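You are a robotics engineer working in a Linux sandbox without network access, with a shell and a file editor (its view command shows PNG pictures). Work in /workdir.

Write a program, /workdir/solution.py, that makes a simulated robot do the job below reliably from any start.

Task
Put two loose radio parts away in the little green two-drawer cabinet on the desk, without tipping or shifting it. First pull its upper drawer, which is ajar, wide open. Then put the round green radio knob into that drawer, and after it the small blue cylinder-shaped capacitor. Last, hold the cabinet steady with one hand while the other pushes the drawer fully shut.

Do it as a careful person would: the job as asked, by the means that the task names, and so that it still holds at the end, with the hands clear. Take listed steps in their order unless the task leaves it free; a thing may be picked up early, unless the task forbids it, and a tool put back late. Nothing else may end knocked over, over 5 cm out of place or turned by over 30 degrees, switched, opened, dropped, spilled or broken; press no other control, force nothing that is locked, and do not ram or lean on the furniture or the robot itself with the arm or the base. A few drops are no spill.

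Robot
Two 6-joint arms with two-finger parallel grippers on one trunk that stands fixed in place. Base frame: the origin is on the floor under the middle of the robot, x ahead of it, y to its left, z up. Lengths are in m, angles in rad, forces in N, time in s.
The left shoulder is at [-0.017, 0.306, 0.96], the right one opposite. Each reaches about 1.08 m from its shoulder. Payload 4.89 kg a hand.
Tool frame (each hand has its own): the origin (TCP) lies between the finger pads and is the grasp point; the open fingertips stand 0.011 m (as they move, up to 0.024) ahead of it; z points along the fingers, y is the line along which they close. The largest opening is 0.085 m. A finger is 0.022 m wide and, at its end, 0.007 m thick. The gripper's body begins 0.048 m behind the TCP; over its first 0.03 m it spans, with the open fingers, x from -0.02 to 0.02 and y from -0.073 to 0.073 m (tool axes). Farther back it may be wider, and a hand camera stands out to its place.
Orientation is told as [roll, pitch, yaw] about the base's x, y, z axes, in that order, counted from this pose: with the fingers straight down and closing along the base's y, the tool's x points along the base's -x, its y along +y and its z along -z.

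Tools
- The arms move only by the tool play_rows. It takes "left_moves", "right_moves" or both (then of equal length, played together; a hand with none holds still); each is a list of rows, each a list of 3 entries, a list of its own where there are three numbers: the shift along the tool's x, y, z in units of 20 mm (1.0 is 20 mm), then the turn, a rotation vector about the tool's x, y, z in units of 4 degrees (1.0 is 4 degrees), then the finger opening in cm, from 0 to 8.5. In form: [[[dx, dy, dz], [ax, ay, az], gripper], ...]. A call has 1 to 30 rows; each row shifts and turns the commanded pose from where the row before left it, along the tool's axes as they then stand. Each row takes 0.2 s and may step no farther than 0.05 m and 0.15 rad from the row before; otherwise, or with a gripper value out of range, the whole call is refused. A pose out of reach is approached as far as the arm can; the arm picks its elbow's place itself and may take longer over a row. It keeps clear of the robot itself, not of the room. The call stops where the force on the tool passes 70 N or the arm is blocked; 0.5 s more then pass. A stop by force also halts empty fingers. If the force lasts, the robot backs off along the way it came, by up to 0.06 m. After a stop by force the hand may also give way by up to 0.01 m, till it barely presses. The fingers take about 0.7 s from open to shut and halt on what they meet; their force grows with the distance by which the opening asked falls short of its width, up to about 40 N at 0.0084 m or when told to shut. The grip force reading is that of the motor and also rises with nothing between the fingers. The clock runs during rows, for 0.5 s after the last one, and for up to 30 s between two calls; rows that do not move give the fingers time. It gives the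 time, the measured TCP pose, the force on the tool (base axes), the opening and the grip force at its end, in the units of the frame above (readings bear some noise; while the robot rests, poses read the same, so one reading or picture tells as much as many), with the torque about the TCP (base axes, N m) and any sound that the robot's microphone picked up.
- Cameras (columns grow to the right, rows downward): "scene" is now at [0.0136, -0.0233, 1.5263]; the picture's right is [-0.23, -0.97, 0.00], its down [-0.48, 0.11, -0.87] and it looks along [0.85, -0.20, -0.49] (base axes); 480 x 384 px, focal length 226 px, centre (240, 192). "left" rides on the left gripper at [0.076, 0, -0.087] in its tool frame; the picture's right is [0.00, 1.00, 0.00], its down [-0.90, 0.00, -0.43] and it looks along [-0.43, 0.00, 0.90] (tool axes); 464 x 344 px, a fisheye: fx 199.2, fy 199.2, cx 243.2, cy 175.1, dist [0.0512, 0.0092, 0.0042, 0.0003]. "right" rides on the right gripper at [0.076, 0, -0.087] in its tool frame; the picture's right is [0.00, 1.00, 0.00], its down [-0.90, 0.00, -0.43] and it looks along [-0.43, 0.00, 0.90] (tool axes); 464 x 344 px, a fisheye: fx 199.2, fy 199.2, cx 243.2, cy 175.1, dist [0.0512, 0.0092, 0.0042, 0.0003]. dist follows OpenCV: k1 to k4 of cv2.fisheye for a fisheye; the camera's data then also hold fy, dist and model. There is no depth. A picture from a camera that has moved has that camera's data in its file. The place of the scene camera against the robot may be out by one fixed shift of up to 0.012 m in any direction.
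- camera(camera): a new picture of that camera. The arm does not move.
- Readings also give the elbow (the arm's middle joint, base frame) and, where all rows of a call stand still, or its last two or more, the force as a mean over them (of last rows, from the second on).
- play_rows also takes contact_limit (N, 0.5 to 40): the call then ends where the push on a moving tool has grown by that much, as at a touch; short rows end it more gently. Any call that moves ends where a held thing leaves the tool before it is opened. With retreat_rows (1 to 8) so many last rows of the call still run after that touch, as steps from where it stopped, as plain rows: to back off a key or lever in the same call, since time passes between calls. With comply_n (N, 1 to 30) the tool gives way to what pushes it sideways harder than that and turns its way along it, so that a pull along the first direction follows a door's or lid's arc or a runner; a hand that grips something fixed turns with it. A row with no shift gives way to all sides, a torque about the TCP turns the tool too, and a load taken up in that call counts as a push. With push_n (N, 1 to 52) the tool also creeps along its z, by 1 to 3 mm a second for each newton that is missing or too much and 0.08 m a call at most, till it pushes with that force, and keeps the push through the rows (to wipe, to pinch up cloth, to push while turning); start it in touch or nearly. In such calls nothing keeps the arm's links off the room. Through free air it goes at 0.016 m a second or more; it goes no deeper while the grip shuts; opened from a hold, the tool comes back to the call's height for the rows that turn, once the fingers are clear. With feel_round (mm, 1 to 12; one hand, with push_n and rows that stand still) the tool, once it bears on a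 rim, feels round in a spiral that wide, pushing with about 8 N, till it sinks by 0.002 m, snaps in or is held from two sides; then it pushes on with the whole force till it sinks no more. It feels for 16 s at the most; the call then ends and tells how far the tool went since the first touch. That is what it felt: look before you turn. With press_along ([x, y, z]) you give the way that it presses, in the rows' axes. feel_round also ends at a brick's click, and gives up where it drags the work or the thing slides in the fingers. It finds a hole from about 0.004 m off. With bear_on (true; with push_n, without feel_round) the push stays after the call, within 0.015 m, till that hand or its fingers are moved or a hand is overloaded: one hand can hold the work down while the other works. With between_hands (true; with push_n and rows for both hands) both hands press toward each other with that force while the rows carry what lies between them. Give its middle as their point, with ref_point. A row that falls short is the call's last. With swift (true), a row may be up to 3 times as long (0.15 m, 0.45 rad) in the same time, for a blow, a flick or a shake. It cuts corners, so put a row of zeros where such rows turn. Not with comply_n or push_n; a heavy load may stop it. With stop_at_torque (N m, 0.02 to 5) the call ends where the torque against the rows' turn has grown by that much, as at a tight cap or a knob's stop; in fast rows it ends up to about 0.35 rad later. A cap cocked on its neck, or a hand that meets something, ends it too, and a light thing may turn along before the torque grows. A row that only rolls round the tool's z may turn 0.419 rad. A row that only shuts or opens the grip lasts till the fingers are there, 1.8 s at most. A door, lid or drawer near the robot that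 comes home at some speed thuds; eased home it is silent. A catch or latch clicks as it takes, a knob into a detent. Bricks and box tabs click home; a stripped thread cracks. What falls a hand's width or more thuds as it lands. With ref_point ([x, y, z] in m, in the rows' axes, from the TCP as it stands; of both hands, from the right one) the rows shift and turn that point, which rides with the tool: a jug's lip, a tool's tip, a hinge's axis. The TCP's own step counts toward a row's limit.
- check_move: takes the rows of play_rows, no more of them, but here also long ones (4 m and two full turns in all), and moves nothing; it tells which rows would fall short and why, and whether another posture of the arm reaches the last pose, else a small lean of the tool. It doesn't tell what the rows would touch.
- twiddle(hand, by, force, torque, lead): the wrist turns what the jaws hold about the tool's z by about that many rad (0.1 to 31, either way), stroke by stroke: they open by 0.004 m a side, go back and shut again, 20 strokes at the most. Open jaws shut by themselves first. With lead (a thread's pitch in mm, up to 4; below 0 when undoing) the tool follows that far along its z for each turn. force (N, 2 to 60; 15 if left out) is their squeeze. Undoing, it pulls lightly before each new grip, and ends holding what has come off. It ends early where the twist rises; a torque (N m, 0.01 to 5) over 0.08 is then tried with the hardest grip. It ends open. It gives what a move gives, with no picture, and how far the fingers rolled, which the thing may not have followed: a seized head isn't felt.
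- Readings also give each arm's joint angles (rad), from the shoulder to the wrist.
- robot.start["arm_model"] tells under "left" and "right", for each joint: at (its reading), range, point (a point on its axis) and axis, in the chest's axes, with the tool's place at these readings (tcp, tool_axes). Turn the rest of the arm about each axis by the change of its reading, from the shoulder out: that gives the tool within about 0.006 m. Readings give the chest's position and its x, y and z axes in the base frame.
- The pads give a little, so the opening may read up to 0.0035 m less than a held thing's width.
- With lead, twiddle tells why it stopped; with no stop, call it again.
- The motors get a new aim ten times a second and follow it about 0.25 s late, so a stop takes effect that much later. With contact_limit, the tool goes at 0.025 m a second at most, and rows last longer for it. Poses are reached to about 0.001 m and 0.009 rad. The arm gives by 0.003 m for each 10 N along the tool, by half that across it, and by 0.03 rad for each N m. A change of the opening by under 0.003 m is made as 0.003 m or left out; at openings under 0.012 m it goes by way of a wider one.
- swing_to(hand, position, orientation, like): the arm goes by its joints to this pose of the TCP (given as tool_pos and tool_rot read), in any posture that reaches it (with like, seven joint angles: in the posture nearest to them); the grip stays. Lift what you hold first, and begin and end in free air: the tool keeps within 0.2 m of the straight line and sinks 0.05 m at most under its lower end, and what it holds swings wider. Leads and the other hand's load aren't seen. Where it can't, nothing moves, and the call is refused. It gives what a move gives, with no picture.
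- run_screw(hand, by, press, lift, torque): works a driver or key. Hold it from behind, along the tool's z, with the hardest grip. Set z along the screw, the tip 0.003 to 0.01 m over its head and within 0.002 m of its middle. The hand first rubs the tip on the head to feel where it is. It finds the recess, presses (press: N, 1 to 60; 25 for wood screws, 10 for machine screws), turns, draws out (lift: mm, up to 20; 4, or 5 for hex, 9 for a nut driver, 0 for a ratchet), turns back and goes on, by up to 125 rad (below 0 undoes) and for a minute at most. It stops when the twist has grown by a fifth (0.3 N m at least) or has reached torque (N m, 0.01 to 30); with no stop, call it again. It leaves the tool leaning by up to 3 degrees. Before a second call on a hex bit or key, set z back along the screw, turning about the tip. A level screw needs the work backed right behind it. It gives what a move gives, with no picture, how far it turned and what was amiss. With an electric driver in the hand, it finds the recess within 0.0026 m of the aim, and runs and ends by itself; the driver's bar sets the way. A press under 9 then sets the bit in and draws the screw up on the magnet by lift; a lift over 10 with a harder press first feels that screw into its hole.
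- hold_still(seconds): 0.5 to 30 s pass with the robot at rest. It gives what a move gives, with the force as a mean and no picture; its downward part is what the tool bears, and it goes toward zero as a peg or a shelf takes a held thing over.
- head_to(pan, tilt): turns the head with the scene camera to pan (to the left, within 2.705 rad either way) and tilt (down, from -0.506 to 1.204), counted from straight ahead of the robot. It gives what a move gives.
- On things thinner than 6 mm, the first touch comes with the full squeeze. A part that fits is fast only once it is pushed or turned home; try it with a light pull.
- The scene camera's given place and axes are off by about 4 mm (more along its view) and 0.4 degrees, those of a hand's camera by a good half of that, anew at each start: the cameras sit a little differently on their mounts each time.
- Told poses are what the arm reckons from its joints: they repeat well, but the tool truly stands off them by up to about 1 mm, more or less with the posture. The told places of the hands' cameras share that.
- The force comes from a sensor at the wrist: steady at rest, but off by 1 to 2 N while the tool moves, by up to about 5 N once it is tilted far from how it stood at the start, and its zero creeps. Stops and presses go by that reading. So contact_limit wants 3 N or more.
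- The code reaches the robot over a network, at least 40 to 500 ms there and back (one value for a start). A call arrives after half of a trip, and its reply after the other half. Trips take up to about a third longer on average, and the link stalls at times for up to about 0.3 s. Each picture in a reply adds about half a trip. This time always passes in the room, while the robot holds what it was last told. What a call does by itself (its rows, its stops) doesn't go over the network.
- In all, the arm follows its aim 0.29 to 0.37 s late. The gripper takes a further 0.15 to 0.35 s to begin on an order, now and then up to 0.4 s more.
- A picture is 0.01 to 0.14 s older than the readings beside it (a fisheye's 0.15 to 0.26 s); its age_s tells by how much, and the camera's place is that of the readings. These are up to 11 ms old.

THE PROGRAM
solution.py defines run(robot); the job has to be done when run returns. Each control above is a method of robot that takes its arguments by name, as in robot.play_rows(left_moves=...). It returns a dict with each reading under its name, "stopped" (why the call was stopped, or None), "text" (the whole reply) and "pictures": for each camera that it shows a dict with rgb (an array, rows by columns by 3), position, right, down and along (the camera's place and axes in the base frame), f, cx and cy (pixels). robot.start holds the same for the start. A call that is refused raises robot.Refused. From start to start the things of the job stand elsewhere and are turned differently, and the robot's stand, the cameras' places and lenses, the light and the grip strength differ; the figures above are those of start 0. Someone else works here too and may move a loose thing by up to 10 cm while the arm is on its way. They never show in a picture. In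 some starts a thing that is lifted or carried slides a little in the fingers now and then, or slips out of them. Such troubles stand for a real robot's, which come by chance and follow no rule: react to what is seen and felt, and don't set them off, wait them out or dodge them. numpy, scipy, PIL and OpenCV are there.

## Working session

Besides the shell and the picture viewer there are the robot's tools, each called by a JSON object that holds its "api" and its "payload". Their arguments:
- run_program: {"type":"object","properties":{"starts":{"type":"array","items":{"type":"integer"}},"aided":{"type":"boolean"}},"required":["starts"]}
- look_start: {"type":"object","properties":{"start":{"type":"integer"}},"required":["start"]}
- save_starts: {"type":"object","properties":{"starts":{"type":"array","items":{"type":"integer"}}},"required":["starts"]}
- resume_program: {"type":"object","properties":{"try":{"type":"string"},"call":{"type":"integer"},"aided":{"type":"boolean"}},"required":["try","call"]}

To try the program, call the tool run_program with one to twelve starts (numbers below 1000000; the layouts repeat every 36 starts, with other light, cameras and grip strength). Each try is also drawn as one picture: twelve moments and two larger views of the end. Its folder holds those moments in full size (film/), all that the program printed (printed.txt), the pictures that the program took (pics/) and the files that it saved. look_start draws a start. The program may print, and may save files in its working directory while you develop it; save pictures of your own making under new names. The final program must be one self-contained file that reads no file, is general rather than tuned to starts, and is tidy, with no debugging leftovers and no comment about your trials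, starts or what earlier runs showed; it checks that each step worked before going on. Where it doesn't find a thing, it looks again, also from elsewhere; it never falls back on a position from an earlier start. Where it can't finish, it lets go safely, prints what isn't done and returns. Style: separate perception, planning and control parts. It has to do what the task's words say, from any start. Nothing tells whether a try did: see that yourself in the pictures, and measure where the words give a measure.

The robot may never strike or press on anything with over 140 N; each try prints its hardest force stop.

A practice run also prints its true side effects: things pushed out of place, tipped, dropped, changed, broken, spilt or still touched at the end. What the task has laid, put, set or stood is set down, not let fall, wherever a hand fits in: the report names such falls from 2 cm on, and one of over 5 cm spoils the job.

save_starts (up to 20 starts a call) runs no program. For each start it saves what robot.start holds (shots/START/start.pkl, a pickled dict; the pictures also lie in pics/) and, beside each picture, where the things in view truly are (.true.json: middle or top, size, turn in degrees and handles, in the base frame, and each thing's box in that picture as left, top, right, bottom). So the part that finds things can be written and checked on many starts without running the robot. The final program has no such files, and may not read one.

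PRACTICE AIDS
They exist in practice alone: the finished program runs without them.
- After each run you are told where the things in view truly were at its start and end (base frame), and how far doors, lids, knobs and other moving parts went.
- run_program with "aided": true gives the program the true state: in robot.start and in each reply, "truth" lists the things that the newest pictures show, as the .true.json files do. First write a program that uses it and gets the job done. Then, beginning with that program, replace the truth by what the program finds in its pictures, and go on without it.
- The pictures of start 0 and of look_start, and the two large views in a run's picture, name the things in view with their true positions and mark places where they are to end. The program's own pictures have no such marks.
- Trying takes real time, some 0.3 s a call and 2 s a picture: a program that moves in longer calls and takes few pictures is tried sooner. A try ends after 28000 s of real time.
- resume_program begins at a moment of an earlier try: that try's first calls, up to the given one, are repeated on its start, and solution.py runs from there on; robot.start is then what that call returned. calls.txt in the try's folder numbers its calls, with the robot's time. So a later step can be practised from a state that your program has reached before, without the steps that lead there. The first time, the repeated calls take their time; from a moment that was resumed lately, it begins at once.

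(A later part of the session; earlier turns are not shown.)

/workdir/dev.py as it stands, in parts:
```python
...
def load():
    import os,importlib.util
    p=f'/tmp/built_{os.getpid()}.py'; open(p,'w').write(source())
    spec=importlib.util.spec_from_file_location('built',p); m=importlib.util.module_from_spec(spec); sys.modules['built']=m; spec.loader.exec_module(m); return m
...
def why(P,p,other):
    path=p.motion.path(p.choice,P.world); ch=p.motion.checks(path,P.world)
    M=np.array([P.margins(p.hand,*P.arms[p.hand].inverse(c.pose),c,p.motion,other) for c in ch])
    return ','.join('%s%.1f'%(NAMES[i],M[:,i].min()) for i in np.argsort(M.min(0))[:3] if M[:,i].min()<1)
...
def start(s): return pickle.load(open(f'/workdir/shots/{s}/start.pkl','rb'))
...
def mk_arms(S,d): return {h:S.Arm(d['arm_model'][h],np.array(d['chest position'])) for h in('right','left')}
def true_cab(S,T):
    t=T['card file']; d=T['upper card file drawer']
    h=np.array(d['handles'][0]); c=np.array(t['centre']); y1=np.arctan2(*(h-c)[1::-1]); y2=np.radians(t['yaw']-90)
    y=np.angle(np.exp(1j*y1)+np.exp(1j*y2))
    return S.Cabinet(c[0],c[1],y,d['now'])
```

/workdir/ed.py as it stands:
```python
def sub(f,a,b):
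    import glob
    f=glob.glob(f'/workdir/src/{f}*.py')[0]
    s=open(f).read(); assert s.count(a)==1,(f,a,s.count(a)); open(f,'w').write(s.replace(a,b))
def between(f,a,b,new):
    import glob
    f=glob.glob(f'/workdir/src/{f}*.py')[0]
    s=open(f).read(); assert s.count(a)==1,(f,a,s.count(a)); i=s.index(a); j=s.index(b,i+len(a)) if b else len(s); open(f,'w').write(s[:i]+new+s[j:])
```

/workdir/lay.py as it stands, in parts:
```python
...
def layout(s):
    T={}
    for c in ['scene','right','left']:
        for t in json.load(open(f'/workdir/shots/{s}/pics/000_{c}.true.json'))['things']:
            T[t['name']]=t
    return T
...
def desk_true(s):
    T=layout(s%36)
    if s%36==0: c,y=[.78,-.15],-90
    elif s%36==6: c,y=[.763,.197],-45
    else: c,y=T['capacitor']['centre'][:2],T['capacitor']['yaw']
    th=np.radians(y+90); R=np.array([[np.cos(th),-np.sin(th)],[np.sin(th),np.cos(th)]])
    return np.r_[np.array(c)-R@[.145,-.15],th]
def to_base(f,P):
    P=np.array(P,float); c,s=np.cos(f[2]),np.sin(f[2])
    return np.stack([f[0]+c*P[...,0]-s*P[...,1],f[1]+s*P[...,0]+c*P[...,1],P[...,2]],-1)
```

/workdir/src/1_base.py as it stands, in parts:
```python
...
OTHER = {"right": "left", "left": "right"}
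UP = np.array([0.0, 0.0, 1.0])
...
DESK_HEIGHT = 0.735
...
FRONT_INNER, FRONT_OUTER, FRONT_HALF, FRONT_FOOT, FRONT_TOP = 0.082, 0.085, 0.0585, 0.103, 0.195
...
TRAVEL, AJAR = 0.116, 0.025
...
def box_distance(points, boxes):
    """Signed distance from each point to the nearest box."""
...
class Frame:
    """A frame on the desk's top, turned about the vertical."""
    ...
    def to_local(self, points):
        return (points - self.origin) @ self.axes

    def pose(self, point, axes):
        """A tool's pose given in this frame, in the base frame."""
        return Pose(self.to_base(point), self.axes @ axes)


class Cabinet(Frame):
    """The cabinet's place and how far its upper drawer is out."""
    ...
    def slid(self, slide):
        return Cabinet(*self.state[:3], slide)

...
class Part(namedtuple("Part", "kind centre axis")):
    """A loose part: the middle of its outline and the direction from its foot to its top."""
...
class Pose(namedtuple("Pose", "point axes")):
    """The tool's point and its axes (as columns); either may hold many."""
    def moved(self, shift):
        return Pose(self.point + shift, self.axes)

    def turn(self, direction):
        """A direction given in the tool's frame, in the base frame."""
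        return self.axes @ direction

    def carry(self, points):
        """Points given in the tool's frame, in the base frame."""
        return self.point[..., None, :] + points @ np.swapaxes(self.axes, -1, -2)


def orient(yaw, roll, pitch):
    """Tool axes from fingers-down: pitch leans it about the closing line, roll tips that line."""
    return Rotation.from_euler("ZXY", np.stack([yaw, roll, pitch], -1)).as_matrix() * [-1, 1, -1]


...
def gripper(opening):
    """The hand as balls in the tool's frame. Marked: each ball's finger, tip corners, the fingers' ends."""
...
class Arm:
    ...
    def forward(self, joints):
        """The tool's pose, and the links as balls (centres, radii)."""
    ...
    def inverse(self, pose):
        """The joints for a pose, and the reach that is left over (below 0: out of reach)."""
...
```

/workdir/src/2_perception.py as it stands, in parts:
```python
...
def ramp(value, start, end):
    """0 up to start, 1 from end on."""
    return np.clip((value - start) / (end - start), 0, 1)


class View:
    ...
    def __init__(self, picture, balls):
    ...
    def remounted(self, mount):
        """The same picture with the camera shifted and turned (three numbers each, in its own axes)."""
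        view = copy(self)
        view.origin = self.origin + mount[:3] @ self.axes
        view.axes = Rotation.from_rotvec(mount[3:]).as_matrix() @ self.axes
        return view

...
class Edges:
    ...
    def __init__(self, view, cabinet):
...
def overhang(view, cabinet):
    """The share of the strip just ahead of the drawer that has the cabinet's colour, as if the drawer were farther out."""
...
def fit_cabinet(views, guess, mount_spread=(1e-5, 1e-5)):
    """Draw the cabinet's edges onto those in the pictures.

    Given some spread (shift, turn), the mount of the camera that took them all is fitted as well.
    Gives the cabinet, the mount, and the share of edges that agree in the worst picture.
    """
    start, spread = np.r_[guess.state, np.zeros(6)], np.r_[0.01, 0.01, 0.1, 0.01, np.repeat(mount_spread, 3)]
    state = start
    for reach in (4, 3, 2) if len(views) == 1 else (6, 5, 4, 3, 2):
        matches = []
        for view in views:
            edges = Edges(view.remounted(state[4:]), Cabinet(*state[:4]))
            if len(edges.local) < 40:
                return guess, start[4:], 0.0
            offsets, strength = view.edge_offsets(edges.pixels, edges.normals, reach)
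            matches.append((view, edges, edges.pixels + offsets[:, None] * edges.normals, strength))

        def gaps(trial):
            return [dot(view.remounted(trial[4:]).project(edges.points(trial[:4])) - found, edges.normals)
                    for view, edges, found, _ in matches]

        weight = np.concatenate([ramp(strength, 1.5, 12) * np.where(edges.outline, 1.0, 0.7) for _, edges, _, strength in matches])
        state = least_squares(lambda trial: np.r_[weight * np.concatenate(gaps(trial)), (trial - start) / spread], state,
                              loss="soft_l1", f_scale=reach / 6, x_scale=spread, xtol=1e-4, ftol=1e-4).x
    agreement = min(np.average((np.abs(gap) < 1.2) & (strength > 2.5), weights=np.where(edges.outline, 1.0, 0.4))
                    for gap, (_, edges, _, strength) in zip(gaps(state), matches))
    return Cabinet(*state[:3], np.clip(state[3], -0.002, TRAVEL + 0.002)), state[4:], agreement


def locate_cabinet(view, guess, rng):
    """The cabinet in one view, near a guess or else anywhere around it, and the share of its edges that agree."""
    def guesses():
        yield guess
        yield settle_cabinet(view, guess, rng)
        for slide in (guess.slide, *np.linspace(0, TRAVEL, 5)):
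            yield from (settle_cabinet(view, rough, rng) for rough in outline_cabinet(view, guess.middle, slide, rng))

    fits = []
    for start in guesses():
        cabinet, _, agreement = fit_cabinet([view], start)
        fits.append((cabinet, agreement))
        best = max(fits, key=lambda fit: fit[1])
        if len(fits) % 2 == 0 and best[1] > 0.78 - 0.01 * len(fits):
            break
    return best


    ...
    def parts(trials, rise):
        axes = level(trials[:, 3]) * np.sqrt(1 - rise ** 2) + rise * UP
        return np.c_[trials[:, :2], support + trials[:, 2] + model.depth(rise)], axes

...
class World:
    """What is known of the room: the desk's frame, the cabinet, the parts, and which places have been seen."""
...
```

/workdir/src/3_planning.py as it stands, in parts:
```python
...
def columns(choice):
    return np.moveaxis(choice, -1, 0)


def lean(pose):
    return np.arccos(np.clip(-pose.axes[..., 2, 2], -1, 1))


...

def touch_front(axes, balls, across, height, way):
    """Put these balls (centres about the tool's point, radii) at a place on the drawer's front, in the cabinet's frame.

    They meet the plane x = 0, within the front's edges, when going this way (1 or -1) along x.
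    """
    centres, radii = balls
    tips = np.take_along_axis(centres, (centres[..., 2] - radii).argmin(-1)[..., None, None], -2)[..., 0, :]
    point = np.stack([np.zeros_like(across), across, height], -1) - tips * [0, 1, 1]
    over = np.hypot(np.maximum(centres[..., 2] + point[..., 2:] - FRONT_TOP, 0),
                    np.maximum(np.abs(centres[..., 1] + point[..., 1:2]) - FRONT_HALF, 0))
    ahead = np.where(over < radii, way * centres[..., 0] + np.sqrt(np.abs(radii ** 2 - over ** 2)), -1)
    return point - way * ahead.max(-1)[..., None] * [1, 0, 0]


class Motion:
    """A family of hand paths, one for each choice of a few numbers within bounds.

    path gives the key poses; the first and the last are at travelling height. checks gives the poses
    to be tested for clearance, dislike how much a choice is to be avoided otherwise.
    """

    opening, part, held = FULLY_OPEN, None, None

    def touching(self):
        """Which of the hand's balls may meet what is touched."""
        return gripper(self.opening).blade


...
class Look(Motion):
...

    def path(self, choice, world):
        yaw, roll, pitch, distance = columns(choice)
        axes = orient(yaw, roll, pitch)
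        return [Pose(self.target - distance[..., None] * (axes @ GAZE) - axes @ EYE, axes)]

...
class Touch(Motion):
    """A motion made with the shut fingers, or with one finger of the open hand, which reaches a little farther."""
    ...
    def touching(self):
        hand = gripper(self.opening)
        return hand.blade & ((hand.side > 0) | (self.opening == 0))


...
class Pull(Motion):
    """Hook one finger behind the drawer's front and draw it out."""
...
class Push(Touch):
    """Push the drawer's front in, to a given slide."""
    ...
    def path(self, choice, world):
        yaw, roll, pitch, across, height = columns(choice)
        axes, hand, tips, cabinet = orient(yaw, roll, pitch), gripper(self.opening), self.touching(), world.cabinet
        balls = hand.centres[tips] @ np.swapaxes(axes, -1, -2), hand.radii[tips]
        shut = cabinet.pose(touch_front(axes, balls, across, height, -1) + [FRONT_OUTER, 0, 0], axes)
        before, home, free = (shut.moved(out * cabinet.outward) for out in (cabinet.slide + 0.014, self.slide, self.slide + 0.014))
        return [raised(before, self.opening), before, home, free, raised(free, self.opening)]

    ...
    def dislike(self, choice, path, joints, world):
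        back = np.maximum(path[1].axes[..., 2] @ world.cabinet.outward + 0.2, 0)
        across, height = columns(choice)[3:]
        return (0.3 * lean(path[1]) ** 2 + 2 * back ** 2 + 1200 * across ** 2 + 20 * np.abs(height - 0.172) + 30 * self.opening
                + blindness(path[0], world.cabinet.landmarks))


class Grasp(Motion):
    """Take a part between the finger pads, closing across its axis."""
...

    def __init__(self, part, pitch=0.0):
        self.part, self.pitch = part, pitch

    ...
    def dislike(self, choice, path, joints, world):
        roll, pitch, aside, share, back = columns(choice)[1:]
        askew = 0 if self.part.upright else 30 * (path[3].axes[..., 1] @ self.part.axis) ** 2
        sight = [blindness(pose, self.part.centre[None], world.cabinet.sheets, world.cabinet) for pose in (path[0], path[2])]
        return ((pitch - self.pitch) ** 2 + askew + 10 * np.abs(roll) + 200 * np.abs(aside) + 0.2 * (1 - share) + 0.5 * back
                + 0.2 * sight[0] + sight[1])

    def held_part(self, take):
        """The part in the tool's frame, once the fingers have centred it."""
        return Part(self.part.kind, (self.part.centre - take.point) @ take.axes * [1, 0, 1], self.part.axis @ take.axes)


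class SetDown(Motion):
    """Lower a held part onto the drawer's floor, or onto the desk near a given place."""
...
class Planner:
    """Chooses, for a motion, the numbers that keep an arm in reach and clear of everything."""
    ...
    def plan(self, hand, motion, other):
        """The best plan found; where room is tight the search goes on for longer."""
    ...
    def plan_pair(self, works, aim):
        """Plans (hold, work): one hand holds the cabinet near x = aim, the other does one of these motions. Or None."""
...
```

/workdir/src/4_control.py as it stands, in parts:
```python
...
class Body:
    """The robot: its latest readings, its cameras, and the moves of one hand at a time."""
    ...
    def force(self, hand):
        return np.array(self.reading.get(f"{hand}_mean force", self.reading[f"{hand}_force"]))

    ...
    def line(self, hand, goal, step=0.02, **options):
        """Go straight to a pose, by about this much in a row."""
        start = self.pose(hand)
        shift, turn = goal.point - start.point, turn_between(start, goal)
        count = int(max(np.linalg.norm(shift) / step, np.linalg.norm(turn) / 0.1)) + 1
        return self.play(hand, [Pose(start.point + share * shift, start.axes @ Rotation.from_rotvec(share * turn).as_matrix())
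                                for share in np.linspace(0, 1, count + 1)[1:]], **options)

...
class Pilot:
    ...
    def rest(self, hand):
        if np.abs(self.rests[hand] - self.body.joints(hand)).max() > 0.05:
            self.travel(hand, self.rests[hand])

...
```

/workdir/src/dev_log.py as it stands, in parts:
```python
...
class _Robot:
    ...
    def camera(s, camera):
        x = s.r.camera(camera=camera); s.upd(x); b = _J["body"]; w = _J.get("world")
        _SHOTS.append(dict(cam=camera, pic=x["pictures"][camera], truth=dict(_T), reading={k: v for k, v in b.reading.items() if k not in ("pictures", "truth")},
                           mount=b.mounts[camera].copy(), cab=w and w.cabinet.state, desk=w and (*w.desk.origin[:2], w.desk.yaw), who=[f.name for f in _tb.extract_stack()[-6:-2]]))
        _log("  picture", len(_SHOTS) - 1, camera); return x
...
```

```bash
cd /workdir && cat > /tmp/e.py <<'E'
import sys; sys.path.insert(0,'/workdir')
from ed import *
between(2, '''    agreement = min(np.average(''', '''

def locate_cabinet''', '''    cabinet = Cabinet(*state[:3], np.clip(state[3], -0.002, TRAVEL + 0.002))
    agreement = min(np.average((np.abs(gap) < 1.2) & (strength > 2.5), weights=np.where(edges.outline, 1.0, 0.4))
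                    - 0.5 * ramp(overhang(view.remounted(state[4:]), cabinet), 0.2, 0.55)
                    for gap, (view, edges, _, strength) in zip(gaps(state), matches))
    return cabinet, state[4:], agreement
''')
between(3, 'def touch_front(', '\n\nclass Motion', '''def touch_front(axes, balls, across, height, way, border=0.0):
    """Put these balls (centres about the tool's point, radii) at a place on the drawer's front, in the cabinet's frame.

    They meet the plane x = 0, a border within the front's edges, when going this way (1 or -1) along x.
    """
    centres, radii = balls
    tips = np.take_along_axis(centres, (centres[..., 2] - radii).argmin(-1)[..., None, None], -2)[..., 0, :]
    point = np.stack([np.zeros_like(across), across, height], -1) - tips * [0, 1, 1]
    over = np.hypot(np.maximum(centres[..., 2] + point[..., 2:] - FRONT_TOP + border, 0),
                    np.maximum(np.abs(centres[..., 1] + point[..., 1:2]) - FRONT_HALF + border, 0))
    ahead = np.where(over < radii, way * centres[..., 0] + np.sqrt(np.abs(radii ** 2 - over ** 2)), -1)
    return point - way * ahead.max(-1)[..., None] * [1, 0, 0]
''')
between(3, '''    def path(self, choice, world):
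        yaw, roll, pitch, across, height = columns(choice)
        axes, hand, tips, cabinet''', '''        before, home, free =''', '''    def contact(self, choice, border=0.0):
        """The tool's pose, in the cabinet's frame, with the fingers against the shut drawer."""
        yaw, roll, pitch, across, height = columns(choice)
        axes, hand, tips = orient(yaw, roll, pitch), gripper(self.opening), self.touching()
        balls = hand.centres[tips] @ np.swapaxes(axes, -1, -2), hand.radii[tips]
        return Pose(touch_front(axes, balls, across, height, -1, border) + [FRONT_OUTER, 0, 0], axes)

    def path(self, choice, world):
        cabinet = world.cabinet
        shut = cabinet.pose(*self.contact(choice))
''')
sub(3, '''        return (0.3 * lean(path[1]) ** 2 + 2 * back ** 2 + 1200 * across ** 2''', '''        slip = (self.contact(choice, -0.003).point - self.contact(choice, 0.005).point)[..., 0]  # were it to slide off an edge
        return (0.3 * lean(path[1]) ** 2 + 2 * back ** 2 + 1200 * across ** 2 + 1000 * slip''')
sub(3, '''    def __init__(self, part, pitch=0.0):
        self.part, self.pitch = part, pitch''', '''    def __init__(self, part):
        self.part = part''')
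sub(3, '((pitch - self.pitch) ** 2 + askew', '(pitch ** 2 + askew')
E
python /tmp/e.py; cat > t_plan.py <<'E'
from dev import *
import lay,time,sys,json,os
S=load(); rng=np.random.default_rng(0)
NOB=(np.full((1,3),9.),np.zeros(1))
def D(p,o=None): return '%s c%.1f m%.1f %2.0fd %s'%(p.hand[0],p.cost,p.margin,np.degrees(S.lean(p.motion.path(p.choice,W)[-1])),why(P,p,NOB))
def setup(s):
    global W,P,rest
    d=start(s); arms=mk_arms(S,d); T=lay.layout(s); f=lay.desk_true(s)
    W=S.World(S.Frame(*lay.to_base(f,[0,-.253,0])[:2],f[2]),true_cab(S,T))
    extra=json.load(open('knobs.json')) if os.path.exists('knobs.json') else {}
    k=extra.get(str(s)) or T.get('radio knob',{}).get('centre')
    if k: W.parts[S.KNOB]=S.Part(S.KNOB,np.array(k),S.UP)
    W.parts[S.CAPACITOR]=S.Part(S.CAPACITOR,W.desk.to_base([.145,.103,.020]),S.UP)
    P=S.Planner(arms,W,rng); rest={h:arms[h].balls(np.delete(d[h+'_joint angles'],2),.085,True) for h in arms}
    return W,P,rest
if __name__=='__main__':
  for s in map(int,sys.argv[1:]):
    t=time.time(); setup(s); o=[]
    pr=P.plan_pair([S.Pull()],-.025); o.append('PULL '+(' | '.join(map(D,pr)) if pr else 'NONE'))
    W.cabinet=W.cabinet.slid(.112)
    for k in list(W.parts):
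        part=W.parts[k]; opts=[]; bad=[]
        for h in S.HANDS:
            g=P.plan(h,S.Grasp(part),rest[S.OTHER[h]])
            if g.margin<.4: bad.append(D(g)); continue
            held=g.motion.held_part(g.motion.path(g.choice,W)[-1])
            pl=P.plan(h,S.SetDown(held),rest[S.OTHER[h]]); opts.append((g.cost+pl.cost,g,pl,held))
        if not opts:
            W.cabinet=W.cabinet.slid(.025); g=min((P.plan(h,S.Grasp(part),rest[S.OTHER[h]]) for h in S.HANDS),key=lambda p:p.cost)
            o.append(k.name+' NONE %s; ajar: %s'%(W.desk.to_local(part.centre)[:2].round(3),D(g))); W.cabinet=W.cabinet.slid(.112); del W.parts[k]; continue
        _,g,pl,held=min(opts,key=lambda x:x[0]); dn=pl.motion.path(pl.choice,W)[1]; txt=k.name[:4]+' '+D(g)+' > '+D(pl)
        W.parts[k]=S.Part(k,dn.carry(held.centre[None])[0],dn.turn(held.axis))
        o.append(txt+' %s'%(W.cabinet.to_local(W.parts[k].centre)[:2].round(3)))
    pr=P.plan_pair([S.Push(o,0.) for o in S.Touch.OPENINGS],.025); o.append('PUSH '+(' | '.join(map(D,pr)) if pr else 'NONE'))
    print(s,'%.0fs'%(time.time()-t),*o,sep='  ',flush=True)
E
export OMP_NUM_THREADS=1 OPENBLAS_NUM_THREADS=1
python - <<'E'
import lay
print(lay.desk_true(0))
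E
grep -h "desk \[" runs/010*/log.txt runs/009*/log.txt
(timeout 570 python t_plan.py 18 1 29 15 5 27 31 33 > /tmp/p1.txt 2>&1 &  timeout 570 python t_plan.py 0 2 4 6 7 10 12 16 > /tmp/p2.txt 2>&1; wait); cat /tmp/p1.txt /tmp/p2.txt
```

```text
[0.635 0.    0.   ]
   0.0 desk [ 0.5855 -0.2417  0.735 ] 0.00374296334091298
   0.0 desk [ 0.5876 -0.2483  0.735 ] 0.003393114498886741
   0.0 desk [ 0.5864 -0.2416  0.735 ] -0.0009956937418895218
   0.0 desk [ 0.588  -0.2948  0.735 ] -0.0007257842909573672
   0.0 desk [ 0.5882 -0.2882  0.735 ] -0.0003984253489043716
   0.0 desk [0.7959 0.0253 0.735 ] 0.7809998540245033
   0.0 desk [ 0.6334 -0.2363  0.735 ] -0.003011876678741207
   0.0 desk [ 0.5867 -0.2458  0.735 ] -0.001359877852833282
18  98s  PULL NONE  knob r c0.7 m1.2 28d  > r c1.1 m1.4 18d  [ 0.159 -0.017]  capa r c0.0 m4.7  3d  > r c1.3 m0.9  4d cabH0.9 [ 0.124 -0.005]  PUSH r c0.1 m2.1 11d  | l c8.3 m0.7 62d furnH0.7,reach0.7
1  23s  PULL r c0.0 m2.4  0d  | l c0.7 m1.4 44d   knob r c0.4 m1.6 17d  > r c0.9 m1.3 16d  [ 0.108 -0.004]  capa r c0.5 m2.0 35d  > r c0.5 m1.7 14d  [0.148 0.006]  PUSH r c0.0 m2.1  0d  | l c0.3 m1.4 36d 
29  66s  PULL r c0.0 m2.6  2d  | l c0.8 m1.4 44d   knob r c4.2 m0.9 65d cabH0.9,joint1.0 > r c5.3 m1.0 11d furnL1.0 [ 0.158 -0.014]  capa r c0.1 m4.5  2d  > r c2.8 m0.5  6d cabH0.5 [ 0.122 -0.006]  PUSH r c0.1 m2.2  9d  | l c1.0 m1.4 70d 
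15  58s  PULL l c0.3 m1.9 44d  | r c1.0 m1.1 14d   knob NONE [ 0.302 -0.094]; ajar: r c17.4 m0.0 69d cabL0.0,joint0.5,deskH0.5  capa r c0.0 m4.4  3d  > r c0.3 m1.5 12d  [0.117 0.001]  PUSH l c0.7 m1.5 56d  | r c1.2 m1.3  7d 
5  54s  PULL r c0.0 m3.2  1d  | l c1.2 m1.4 57d   knob r c0.6 m2.1 41d  > r c1.8 m1.2 19d  [ 0.158 -0.012]  capa r c0.0 m3.7  1d  > r c6.5 m0.2 18d cabH0.2,furnL1.0 [ 0.123 -0.026]  PUSH r c0.1 m2.0  8d  | l c2.6 m1.3 77d 
27  49s  PULL r c0.0 m2.1  7d  | l c0.8 m1.4 39d   knob r c5.7 m0.4 16d cabL0.4,reach0.9 > r c0.6 m1.5 19d  [ 0.117 -0.024]  capa r c0.0 m3.4  0d  > r c0.3 m1.6  9d  [0.136 0.01 ]  PUSH l c0.3 m2.0 45d  | r c0.6 m1.2 42d 
31  54s  PULL l c0.3 m1.8 46d  | r c1.8 m0.9 17d cabH0.9  knob NONE [0.455 0.039]; ajar: r c24.3 m-0.3 17d cabL-0.3,reach0.5,furnL1.0  capa r c0.1 m3.9  0d  > r c0.2 m1.7  7d  [ 0.142 -0.006]  PUSH l c0.5 m1.7 58d  | r c4.0 m1.0 19d 
33  92s  PULL l c0.6 m1.7 59d  | r c3.6 m0.8 39d cabH0.8  capa r c0.0 m4.5  1d  > r c0.4 m1.4  7d  [ 0.145 -0.001]  PUSH l c0.8 m1.5 67d  | r c5.8 m0.8 23d cabH0.9
0  39s  PULL r c0.0 m2.1  8d  | l c1.0 m1.4 48d   knob r c0.5 m2.0 33d  > r c1.6 m1.4 14d  [0.165 0.002]  capa r c0.0 m4.0  3d  > r c0.3 m1.6 12d  [ 0.12  -0.003]  PUSH l c0.4 m1.9 56d  | r c0.4 m1.4 31d 
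2  52s  PULL r c0.0 m1.9  6d  | l c0.7 m1.4 38d   knob r c0.6 m1.5 35d  > r c1.2 m1.3 20d  [ 0.158 -0.02 ]  capa r c0.1 m3.8  0d  > r c0.6 m1.2 19d  [ 0.111 -0.015]  PUSH r c0.1 m1.7  4d  | l c0.6 m1.4 51d 
4  30s  PULL r c0.0 m2.2  0d  | l c0.7 m1.3 38d   knob r c0.0 m2.2  1d  > r c0.8 m1.1 19d  [0.117 0.022]  capa r c0.1 m2.0 12d  > r c0.4 m1.7  6d  [ 0.143 -0.008]  PUSH r c0.1 m2.1 10d  | l c0.8 m1.0 35d 
6  20s  PULL l c0.1 m2.5 23d  | r c1.0 m1.2 31d   capa r c0.2 m2.6 11d  > r c0.3 m1.7 10d  [0.126 0.009]  PUSH l c0.1 m2.1 22d  | r c0.5 m1.3 33d 
7  21s  PULL l c0.0 m2.3 11d  | r c0.9 m1.4 46d   knob l c0.5 m2.1 33d  > l c1.4 m1.4 13d  [ 0.164 -0.007]  capa l c0.0 m4.5  1d  > l c0.3 m1.5 14d  [0.115 0.002]  PUSH l c0.1 m2.0  1d  | r c0.9 m1.0 34d 
10  39s  PULL r c0.0 m2.8  0d  | l c0.9 m1.4 43d   knob r c0.4 m2.1 29d  > r c1.4 m1.2  8d  [0.113 0.002]  capa r c0.0 m4.0  1d  > r c0.4 m1.5 12d  [ 0.154 -0.006]  PUSH r c0.1 m2.0 10d  | l c1.6 m1.0 65d 
12  43s  PULL r c0.0 m2.3  2d  | l c1.0 m1.3 42d   capa r c0.0 m2.6  1d  > r c0.1 m1.7  3d  [ 0.137 -0.003]  PUSH r c0.0 m2.1  0d  | l c0.5 m1.4 53d 
16  29s  PULL l c0.1 m2.3 25d  | r c0.5 m1.4 30d   knob r c0.1 m2.5  9d  > r c1.0 m1.4 21d  [ 0.116 -0.018]  capa r c0.1 m1.8 10d  > r c0.4 m1.7  8d  [0.147 0.006]  PUSH l c0.2 m2.3 28d  | r c0.7 m1.4 35d 
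```

```bash
cd /workdir && for r in 010_start1 010_start13 010_start15 010_start29 010_start18; do echo $r; grep -A60 ">> push_drawer" runs/$r/log.txt | grep -E "cl|contact_limit': (22|4.5)|fit_cab 2|Push" | tail -5 | cut -c1-230; done; python - <<'E'
import lay
for s in (18,29,13,15): print(s,lay.desk_true(s))
E
```

```text
010_start1
 292.1    plan left Push c0.6 m1.20 [-2.727  0.001 -0.582 -0.001  0.172]
 326.1      rows left 30 {'contact_limit': 22} [0.7768, -0.2234, 0.9322] F [2.6, 2.2, -1.3] oF [-5.0, -1.3, 22.6] w 0.0  
 332.9      rows left 3 {'contact_limit': 22} [0.7755, -0.2276, 0.9324] F [3.47, 2.4, -0.34] oF [-4.8, -1.8, 22.5] w 0.0  
 334.2      rows left 28 {'contact_limit': 4.5} [0.7721, -0.2342, 0.9327] F [1.9, 1.0, -0.7] oF [-4.7, -0.3, 22.6] w 0.0 stopped in row 26 (left hand): the force on the tool changed by as much as was asked; the commanded pose now 
 360.1    fit_cab 2 0.96 err [ 0.3 -0.3 -0.1 -0.4] true [ 0.734  -0.334   1.2441  0.    ]
010_start13
 260.3    plan left Push c0.8 m1.17 [ 0.964  0.961  0.01  -0.005  0.172]
 295.4      rows left 30 {'contact_limit': 22} [0.7216, -0.2529, 0.9258] F [-0.9, 2.4, -1.1] oF [-3.1, 0.3, 21.2] w 0.0  
 302.2      rows left 2 {'contact_limit': 22} [0.7216, -0.2529, 0.9258] F [-0.77, 1.95, -1.3] oF [-2.9, 0.2, 21.2] w 0.0  
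 303.4      rows left 27 {'contact_limit': 4.5} [0.727, -0.2568, 0.9257] F [-0.7, 1.0, -1.9] oF [-3.3, -0.1, 21.5] w 0.0 stopped in row 21 (left hand): the force on the tool changed by as much as was asked; the commanded pose now 
 333.1    fit_cab 2 0.92 err [-0.4  0.6  0.1 -1.1] true [ 0.806  -0.334   2.5509  0.    ]
010_start15
 359.9    plan right Push c0.9 m1.28 [-3.075  0.089  0.09  -0.     0.172]
 398.8      rows right 30 {'contact_limit': 22} [0.8455, -0.3461, 0.9316] F [4.3, 2.0, 0.1] oF [-2.2, 1.0, 21.8] w 0.0  
 405.6      rows right 3 {'contact_limit': 22} [0.8419, -0.3477, 0.9323] F [4.23, 1.9, -1.01] oF [-2.1, 0.8, 21.5] w 0.0  
 407.0      rows right 30 {'contact_limit': 4.5} [0.8359, -0.3516, 0.932] F [1.5, 0.9, -0.1] oF [-1.8, 0.9, 21.7] w 0.0 stopped in row 24 (right hand): the force on the tool changed by as much as was asked; the commanded pose now 
 439.0    fit_cab 2 0.86 err [ 0.8  0.7 -0.4 -0.3] true [ 0.752 -0.398  0.539  0.   ]
010_start29
 387.6    plan left Push c1.3 m1.39 [ 0.905 -0.422  1.273  0.011  0.172]
 432.4      rows left 30 {'contact_limit': 22} [0.8645, -0.2699, 0.9249] F [4.9, 5.0, -0.4] oF [-4.7, -2.4, 21.7] w 0.0  
 439.5      rows left 3 {'contact_limit': 22} [0.863, -0.2728, 0.9251] F [4.68, 5.34, -0.61] oF [-5.3, 0.1, 22.6] w 0.0  
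 441.2      rows left 30 {'contact_limit': 4.5} [0.8578, -0.2818, 0.9252] F [3.8, 3.7, -1.5] oF [-3.7, -1.7, 21.2] w 0.0 stopped in row 30 (left hand): the force on the tool changed by as much as was asked; the commanded pose now 
 473.4    fit_cab 2 0.92 err [ 1.8 -0.2  0.  -1.1] true [ 0.833  -0.388   1.0833  0.    ]
010_start18
 217.3    plan left Push c6.4 m1.11 [ 2.926  1.107 -0.183  0.053  0.172]
 272.7      rows left 30 {'contact_limit': 22} [0.8578, -0.3075, 0.8888] F [-1.0, 0.5, -0.7] oF [-2.5, 0.2, 21.1] w 0.0603  
 279.5      rows left 2 {'contact_limit': 22} [0.8578, -0.3077, 0.889] F [-1.17, -0.12, -1.01] oF [-2.7, 0.2, 21.4] w 0.0603  
 280.7      rows left 27 {'contact_limit': 4.5} [0.8532, -0.3179, 0.8887] F [-1.1, 1.8, -0.6] oF [-2.3, -0.1, 21.4] w 0.0603  
 310.1    fit_cab 2 0.95 err [  0.1  -0.7   0.  -91.5] true [ 0.903  -0.44    1.2365  0.0895]
18 [ 0.585 -0.05   0.   ]
29 [ 0.585 -0.05   0.   ]
13 [0.585 0.    0.   ]
15 [0.585 0.    0.   ]
```

```bash
cd /workdir && export OMP_NUM_THREADS=1 OPENBLAS_NUM_THREADS=1
(timeout 575 python t_plan.py 3 8 9 11 13 14 17 19 20 21  > /tmp/p1.txt 2>&1 &  timeout 575 python t_plan.py 22 23 24 25 26 28 30 32 34 35 > /tmp/p2.txt 2>&1; wait); cat /tmp/p1.txt /tmp/p2.txt
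```

```text
3  34s  PULL l c0.1 m2.3 31d  | r c0.4 m1.3 12d   capa r c0.1 m2.5  2d  > r c0.2 m1.7  5d  [0.129 0.003]  PUSH l c0.2 m2.2 33d  | r c0.5 m1.3 38d 
8  19s  PULL r c0.0 m2.3 11d  | l c0.5 m1.3 34d   capa r c0.1 m2.4 16d  > r c0.3 m1.8  6d  [0.13  0.005]  PUSH r c0.0 m2.0  0d  | l c0.4 m1.4 36d 
9  22s  PULL r c0.0 m2.2 12d  | l c0.6 m1.3 33d   capa r c0.0 m4.9  1d  > r c1.2 m1.0 20d cabH1.0 [ 0.14 -0.02]  PUSH r c0.1 m2.2  4d  | l c0.8 m1.1 57d 
11  20s  PULL l c0.1 m2.5 29d  | r c0.4 m1.4 26d   capa r c0.1 m2.8  1d  > r c0.2 m1.7  1d  [ 0.136 -0.001]  PUSH l c0.1 m2.1 28d  | r c0.6 m1.2 43d 
13  13s  PULL r c0.0 m2.2  1d  | l c0.6 m1.4 39d   capa r c0.2 m2.8  6d  > r c0.1 m1.7  6d  [ 0.129 -0.004]  PUSH r c0.0 m2.2  0d  | l c0.8 m1.1 53d 
14  18s  PULL l c0.3 m2.2 47d  | r c0.6 m1.3 29d   capa r c0.0 m2.3  5d  > r c0.1 m1.7  7d  [ 0.128 -0.002]  PUSH l c0.3 m2.0 44d  | r c0.6 m1.2 43d 
17  19s  PULL r c0.0 m2.1  4d  | l c1.0 m1.4 47d   capa r c0.0 m3.5  0d  > r c0.2 m1.7  3d  [ 0.138 -0.003]  PUSH l c0.5 m1.9 57d  | r c0.7 m1.2 41d 
19  21s  PULL l c0.2 m2.2 45d  | r c0.3 m1.3 14d   knob r c0.1 m2.7  8d  > r c0.7 m1.4 17d  [ 0.108 -0.001]  capa r c0.1 m1.9  3d  > r c0.3 m1.6 10d  [0.152 0.003]  PUSH l c0.3 m2.2 44d  | r c0.3 m1.4 31d 
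20  21s  PULL r c0.0 m2.2  8d  | l c0.5 m1.4 30d   knob l c0.3 m2.2 22d  > l c0.7 m1.3 17d  [0.112 0.001]  capa l c0.1 m2.6  8d  > l c0.6 m1.2  7d  [ 0.149 -0.006]  PUSH r c0.1 m2.1  8d  | l c0.8 m1.1 50d 
21  14s  PULL r c0.0 m2.3  5d  | l c0.7 m1.4 37d   capa r c0.5 m2.2 30d  > r c0.2 m1.8 17d  [ 0.125 -0.009]  PUSH r c0.1 m2.1 16d  | l c0.3 m1.4 31d 
22  26s  PULL r c0.1 m1.8 13d  | l c0.6 m1.4 36d   capa r c0.0 m2.4  2d  > r c0.2 m1.7  0d  [ 0.138 -0.   ]  PUSH r c0.1 m1.7 13d  | l c0.5 m1.4 48d 
23  20s  PULL l c0.0 m2.3 12d  | r c0.9 m1.3 35d   knob l c0.3 m2.1 24d  > l c1.1 m1.4 16d  [ 0.158 -0.013]  capa l c0.1 m4.3  0d  > l c0.2 m1.6 12d  [0.12  0.003]  PUSH l c0.1 m2.0  0d  | r c0.6 m1.1 35d 
24  23s  PULL l c0.1 m2.2 30d  | r c0.6 m1.3  6d   knob r c0.4 m1.8 23d  > r c0.8 m1.2 18d  [ 0.114 -0.002]  capa r c0.1 m3.5  2d  > r c0.5 m1.3 16d  [0.159 0.013]  PUSH l c0.2 m2.3 34d  | r c0.9 m1.4  6d 
25  52s  PULL l c0.1 m2.3 35d  | r c0.4 m1.4 13d   knob r c0.1 m2.1 11d  > r c0.6 m1.3 17d  [0.113 0.   ]  capa r c0.1 m3.4  0d  > r c0.4 m1.5 12d  [ 0.155 -0.002]  PUSH l c0.2 m2.3 35d  | r c0.4 m1.4 30d 
26  11s  PULL r c0.0 m2.2  8d  | l c0.5 m1.3 21d   capa l c0.5 m1.9 38d  > l c0.5 m1.7 17d  [ 0.14  -0.015]  PUSH r c0.1 m2.1  7d  | l c0.4 m1.4 42d 
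28  33s  PULL l c0.1 m2.0 29d  | r c0.6 m1.3 17d   knob r c1.4 m1.2 15d  > r c0.8 m1.4 16d  [0.122 0.019]  capa r c0.1 m3.6  1d  > r c0.6 m1.3 17d  [ 0.157 -0.019]  PUSH l c0.3 m1.7 40d  | r c0.7 m1.4 15d 
30  42s  PULL l c0.3 m2.2 46d  | r c0.3 m1.3 12d   knob r c0.1 m2.0  5d  > r c0.6 m1.3 18d  [ 0.109 -0.001]  capa r c0.1 m1.8  6d  > r c0.4 m1.5 10d  [ 0.155 -0.004]  PUSH l c0.3 m2.1 48d  | r c0.3 m1.4 31d 
32  39s  PULL r c0.0 m2.2  1d  | l c0.9 m1.2 40d   knob r c1.5 m0.7 21d furnH0.7 > r c0.5 m1.3 19d  [0.111 0.004]  capa r c0.1 m2.4  2d  > r c0.6 m1.3 16d  [ 0.156 -0.016]  PUSH r c0.1 m1.8  5d  | l c0.4 m1.4 46d 
34  19s  PULL l c0.3 m2.2 48d  | r c0.3 m1.3 10d   knob r c0.3 m1.5  8d  > r c0.8 m1.3 14d  [0.115 0.004]  capa r c0.1 m2.5  2d  > r c0.4 m1.5 14d  [ 0.15  -0.011]  PUSH l c0.4 m2.1 49d  | r c0.3 m1.4 31d 
35  35s  PULL l c0.2 m1.8 38d  | r c0.4 m1.3 12d   knob r c0.3 m2.1 26d  > r c0.7 m1.4 18d  [0.112 0.005]  capa r c0.0 m3.2  1d  > r c0.4 m1.6 10d  [ 0.148 -0.007]  PUSH l c0.4 m1.7 45d  | r c0.6 m1.4 11d 
```

```bash
cd /workdir && cat > /tmp/t.py <<'E'
import sys; sys.path.insert(0,'/workdir')
from t_plan import *
import t_plan as T
class Wide(S.Grasp):
    def __init__(s,part,op):
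        s.part=part; s.opening=op; o=op/2-0.021
        s.bounds=S.Grasp.bounds+((-o,o),)
    def path(s,choice,world):
        p=S.Grasp.path(s,choice[...,:6],world)
        return [q.moved(choice[...,6:7]*q.axes[...,1]*[1,1,0]) for q in p]
    def dislike(s,choice,path,j,w): return S.Grasp.dislike(s,choice[...,:6],path,j,w)+50*np.abs(choice[...,6])
for s in map(int,sys.argv[1:]):
    W,P,rest=setup(s)
    for sl in (.025,.112):
        W.cabinet=W.cabinet.slid(sl)
        for m in (S.Grasp(W.parts[S.KNOB]),Wide(W.parts[S.KNOB],.068),Wide(W.parts[S.KNOB],.082)):
            p=min((P.plan('right',m,rest['left']) for _ in range(2)),key=lambda p:p.cost)
            print(s,sl,m.opening,D(p),p.choice.round(3),flush=True)
E
export OMP_NUM_THREADS=1 OPENBLAS_NUM_THREADS=1
(timeout 575 python /tmp/t.py 15 27 > /tmp/p1.txt 2>&1 &  timeout 575 python /tmp/t.py 31 29 > /tmp/p2.txt 2>&1; wait); cat /tmp/p1.txt /tmp/p2.txt
```

```text
15 0.025 0.054 r c17.3 m0.1 69d cabL0.1,joint0.5,deskH0.6 [1.955 0.058 1.211 0.008 1.    0.072]
15 0.025 0.068 r c7.0 m0.5 20d furnL0.5,cabH0.6,reach0.9 [ 1.399  0.012  0.344  0.007  0.727  0.05  -0.013]
15 0.025 0.082 r c4.9 m0.8 18d cabH0.8,furnL0.8 [ 1.391 -0.002  0.309  0.006  0.93   0.05  -0.02 ]
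15 0.112 0.054 r c70.7 m-1.8 32d cabH-1.8,furnL0.4,reach0.6 [ 1.997 -0.072 -0.563 -0.008  0.     0.05 ]
15 0.112 0.068 r c69.0 m-1.8  7d cabH-1.8,cabL0.4 [1.818 0.006 0.118 0.002 0.006 0.21  0.005]
15 0.112 0.082 r c57.1 m-1.3 32d cabH-1.3,furnL0.3,reach0.8 [ 1.876 -0.065 -0.559 -0.008  0.148  0.054 -0.02 ]
27 0.025 0.054 r c5.7 m0.4 16d cabL0.4,reach0.9 [ 0.549  0.003 -0.279 -0.008  1.     0.211]
27 0.025 0.068 r c4.1 m0.7 16d cabL0.7 [ 1.184 -0.138 -0.245 -0.     0.998  0.21   0.013]
27 0.025 0.082 r c3.4 m0.8 16d cabL0.8 [ 1.057 -0.073 -0.273 -0.     1.     0.192  0.02 ]
27 0.112 0.054 r c5.6 m0.4 16d cabL0.4,reach1.0 [ 0.565 -0.006 -0.278 -0.008  1.     0.22 ]
27 0.112 0.068 r c4.1 m0.7 16d cabL0.7 [ 1.176 -0.137 -0.246 -0.     0.995  0.218  0.013]
27 0.112 0.082 r c3.4 m0.8 16d cabL0.8 [ 1.132 -0.092 -0.264  0.     0.943  0.207  0.02 ]
31 0.025 0.054 r c22.5 m-0.2 18d cabL-0.2,reach0.5,furnL1.0 [ 0.118  0.15  -0.275 -0.008  1.     0.22 ]
31 0.025 0.068 r c11.6 m0.2 16d cabL0.2,reach0.7 [ 1.115 -0.141 -0.243 -0.008  0.972  0.15   0.013]
31 0.025 0.082 r c7.8 m0.5 15d cabL0.5,reach0.9 [ 1.216 -0.15  -0.208 -0.008  1.     0.217  0.02 ]
31 0.112 0.054 r c24.7 m-0.3 17d cabL-0.3,reach0.5,furnH0.9 [ 0.645 -0.075 -0.286 -0.008  0.953  0.195]
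31 0.112 0.068 r c14.1 m0.1 16d cabL0.1,reach0.6 [ 0.758 -0.07  -0.265 -0.008  0.999  0.22   0.013]
31 0.112 0.082 r c11.7 m0.1 16d cabL0.1,reach0.6 [ 0.736 -0.013 -0.281 -0.008  0.831  0.22   0.02 ]
29 0.025 0.054 r c0.7 m1.7 42d  [ 2.577 -0.     0.732  0.     0.969  0.138]
29 0.025 0.068 r c0.7 m2.0 44d  [ 2.578 -0.     0.774  0.     0.829  0.092 -0.   ]
29 0.025 0.082 r c0.7 m1.7 42d  [ 2.567 -0.     0.735  0.     0.998  0.124  0.   ]
29 0.112 0.054 r c4.1 m0.9 65d cabH0.9,joint1.0,furnL1.0 [ 2.027 -0.059  1.133  0.     0.777  0.161]
29 0.112 0.068 r c4.2 m1.0 65d cabH1.0,joint1.0 [ 2.023 -0.064  1.134  0.     0.787  0.124 -0.   ]
29 0.112 0.082 r c3.9 m0.9 65d cabH0.9,joint1.0,furnL1.0 [ 2.039 -0.007  1.135  0.     0.749  0.22   0.005]
```

```bash
cd /workdir && cat src/1_base.py src/2_perception.py src/3_planning.py src/4_control.py > solution.py
cat >> solution.py <<'E'

def run(robot):
    np.set_printoptions(precision=4, suppress=True)
    b = Body(robot); h = "right"; arm = b.arms[h]; T = {}
    def see():
        for t in robot.camera(camera="right")["truth"] + robot.camera(camera="scene")["truth"]: T[t["name"]] = t
        t = T["card file"]; return Cabinet(*t["centre"][:2], np.radians(t["yaw"] - 90), 0.025), np.array(T["radio knob"]["centre"])
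    for t in robot.start["truth"]: T[t["name"]] = t
    cab, knob = see(); print(cab.state, knob)
    F = np.float64
    def gap(p):
        _, (c, r) = arm.forward(arm.inverse(p)[0]); d = box_distance(cab.to_local(c), cab.boxes) - r
        return d.min(), d.argmin()
    b.orders[h] = 0.0
    ax = orient(F(0.1), F(0), F(-0.55))
    b.line(h, Pose(np.array([0.8, -0.22, 1.05]), ax), 0.03, rest=2)
    p = Pose(np.array([1.04, -0.22, 0.95]), ax); b.line(h, p, rest=2); cab, knob = see()
    while gap(p)[0] > 0.008: p = p.moved(-0.001 * UP)
    b.line(h, p, 0.01, rest=3)
    for k in range(9):
        b.line(h, p.moved(-0.002 * k * UP), rest=3); q = b.pose(h)
        print("asked gap %.4f" % gap(p.moved(-0.002 * k * UP))[0], "got", gap(q), q.point, b.reading["stopped"])
        if b.reading["stopped"] or q.point[2] - p.point[2] + 0.002 * k > 0.004: break
    b.line(h, p.moved(0.05 * UP), 0.01, rest=2)
    cab, knob = see(); print(cab.state, knob)
    ax = orient(F(0.1), F(0), F(-0.27)); hand = gripper(0.0)
    balls = hand.centres[hand.corner] @ ax.T; tip = balls[balls[:, 2] < balls[:, 2].min() + 0.002].mean(0) - 0.001 * UP
    touch = Pose(knob * [1, 1, 0] + (DESK_HEIGHT + 0.017) * UP - tip, ax)
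    print("touch gap", gap(touch), arm.inverse(touch)[1])
    b.line(h, touch.moved(0.05 * UP), 0.01, rest=2); b.line(h, touch.moved(0.005 * UP), 0.005, rest=2)
    print(b.line(h, touch.moved(-0.004 * UP), 0.001, contact_limit=3.0), b.pose(h).point - touch.point)
    start = b.pose(h)
    print(b.line(h, start.moved(np.array([-0.05, 0.02, 0])), 0.003, push_n=5.0, press_along=(-UP @ ax).tolist()), b.pose(h).point - start.point, b.force(h))
    b.line(h, b.pose(h).moved(0.06 * UP), 0.01, rest=2)
    cab, now = see(); print(cab.state, now - knob, T["radio knob"])
E
```

```text
(no output)
```

{"api": "run_program", "payload": {"starts": [31], "aided": true}}

```text
start 31: the program ran to its end; ended at 40 s after 19 calls; force stops 0; side effects: none; picture: runs/013_start31/film.png
truly, at the start (base frame, m): upper card file drawer middle [0.846, -0.369, 0.869], slid to 0.025 (shut 0.0, open 0.116); radio knob middle [1.04, -0.214, 0.743], turned -22.0 degrees; capacitor middle [0.73, -0.15, 0.755], turned -90.0 degrees; card file middle [0.799, -0.371, 0.835], turned 93.0 degrees
truly, at the end (base frame, m): upper card file drawer middle [0.827, -0.363, 0.869], slid to 0.0246 (shut 0.0, open 0.116); radio knob middle [1.04, -0.214, 0.743], turned -22.0 degrees; capacitor middle [0.73, -0.15, 0.755], turned -90.0 degrees; card file middle [0.78, -0.366, 0.835], turned 93.0 degrees; cardboard box middle [1.05, -0.11, 0.81], turned -90.0 degrees; paperweight middle [1.05, -0.33, 0.757], turned -70.0 degrees; adding machine plus key middle [1.018, 0.035, 0.766], slid to -0.0 (shut 0.0, open 0.003); adding machine minus key middle [0.991, 0.035, 0.766], slid to -0.0 (shut 0.0, open 0.003); adding machine total key middle [0.964, 0.035, 0.766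], slid to -0.0 (shut 0.0, open 0.003); glasses case middle [1.06, -0.45, 0.753], turned -85.0 degrees; adding machine nine key middle [1.018, 0.065, 0.766], slid to -0.0 (shut 0.0, open 0.003); adding machine six key middle [0.991, 0.065, 0.766], slid to -0.0 (shut 0.0, open 0.003); adding machine three key middle [0.964, 0.065, 0.766], slid to -0.0 (shut 0.0, open 0.003); adding machine middle [1.008, 0.08, 0.783], turned -90.0 degrees; adding machine eight key middle [1.018, 0.095, 0.766], slid to -0.0 (shut 0.0, open 0.003); adding machine five key middle [0.991, 0.095, 0.766], slid to -0.0 (shut 0.0, open 0.003)
truly, parts that move: upper card file drawer slides from 0 (shut) to 116 (open) mm: 25 at the start, 24.6 to 25 on the way, 24.6 at the end; adding machine plus key slides from 0 (shut) to 3 (open) mm: -0 at the start, -0 to -0 on the way, -0 at the end; adding machine minus key slides from 0 (shut) to 3 (open) mm: -0 at the start, -0 to -0 on the way, -0 at the end; adding machine total key slides from 0 (shut) to 3 (open) mm: -0 at the start, -0 to -0 on the way, -0 at the end; adding machine nine key slides from 0 (shut) to 3 (open) mm: -0 at the start, -0 to -0 on the way, -0 at the end; adding machine six key slides from 0 (shut) to 3 (open) mm: -0 at the start, -0 to -0 on the way, -0 at the end; adding machine three key slides from 0 (shut) to 3 (open) mm: -0 at the start, -0 to -0 on the way, -0 at the end; adding machine eight key slides from 0 (shut) to 3 (open) mm: -0 at the start, -0 to -0 on the way, -0 at the end
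[ 0.799  -0.371   0.0524  0.025 ] [ 1.04  -0.214  0.743]
asked gap 0.0071 got (np.float64(0.020018809676170347), np.int64(21)) [ 1.0442 -0.2197  0.8466] stopped in row 2 (right hand): the arm was blocked (forearm on something outside); the commanded pose is now the measured one
[ 0.799  -0.371   0.0524  0.025 ] [ 1.04  -0.214  0.743]
touch gap (np.float64(0.00498477280139923), np.int64(15)) -0.01827779697225418
stopped in row 25 (right hand): the force on the tool changed by as much as was asked; the commanded pose now lies on the row's line, as far along as the tool got [-0.0083 -0.0033  0.0167]
stopped in row 11 (right hand): the arm was blocked (forearm on something outside); the commanded pose is now the measured one [-0.0194  0.0078  0.0038] [-0.9  1.3  0.3]
[ 0.78   -0.366   0.0524  0.025 ] [0. 0. 0.] {'name': 'radio knob', 'centre': [1.04, -0.214, 0.743], 'size': [0.028, 0.028, 0.017], 'yaw': -22.0, 'tilt': 0, 'foot_top_z': [0.735, 0.752]}
```

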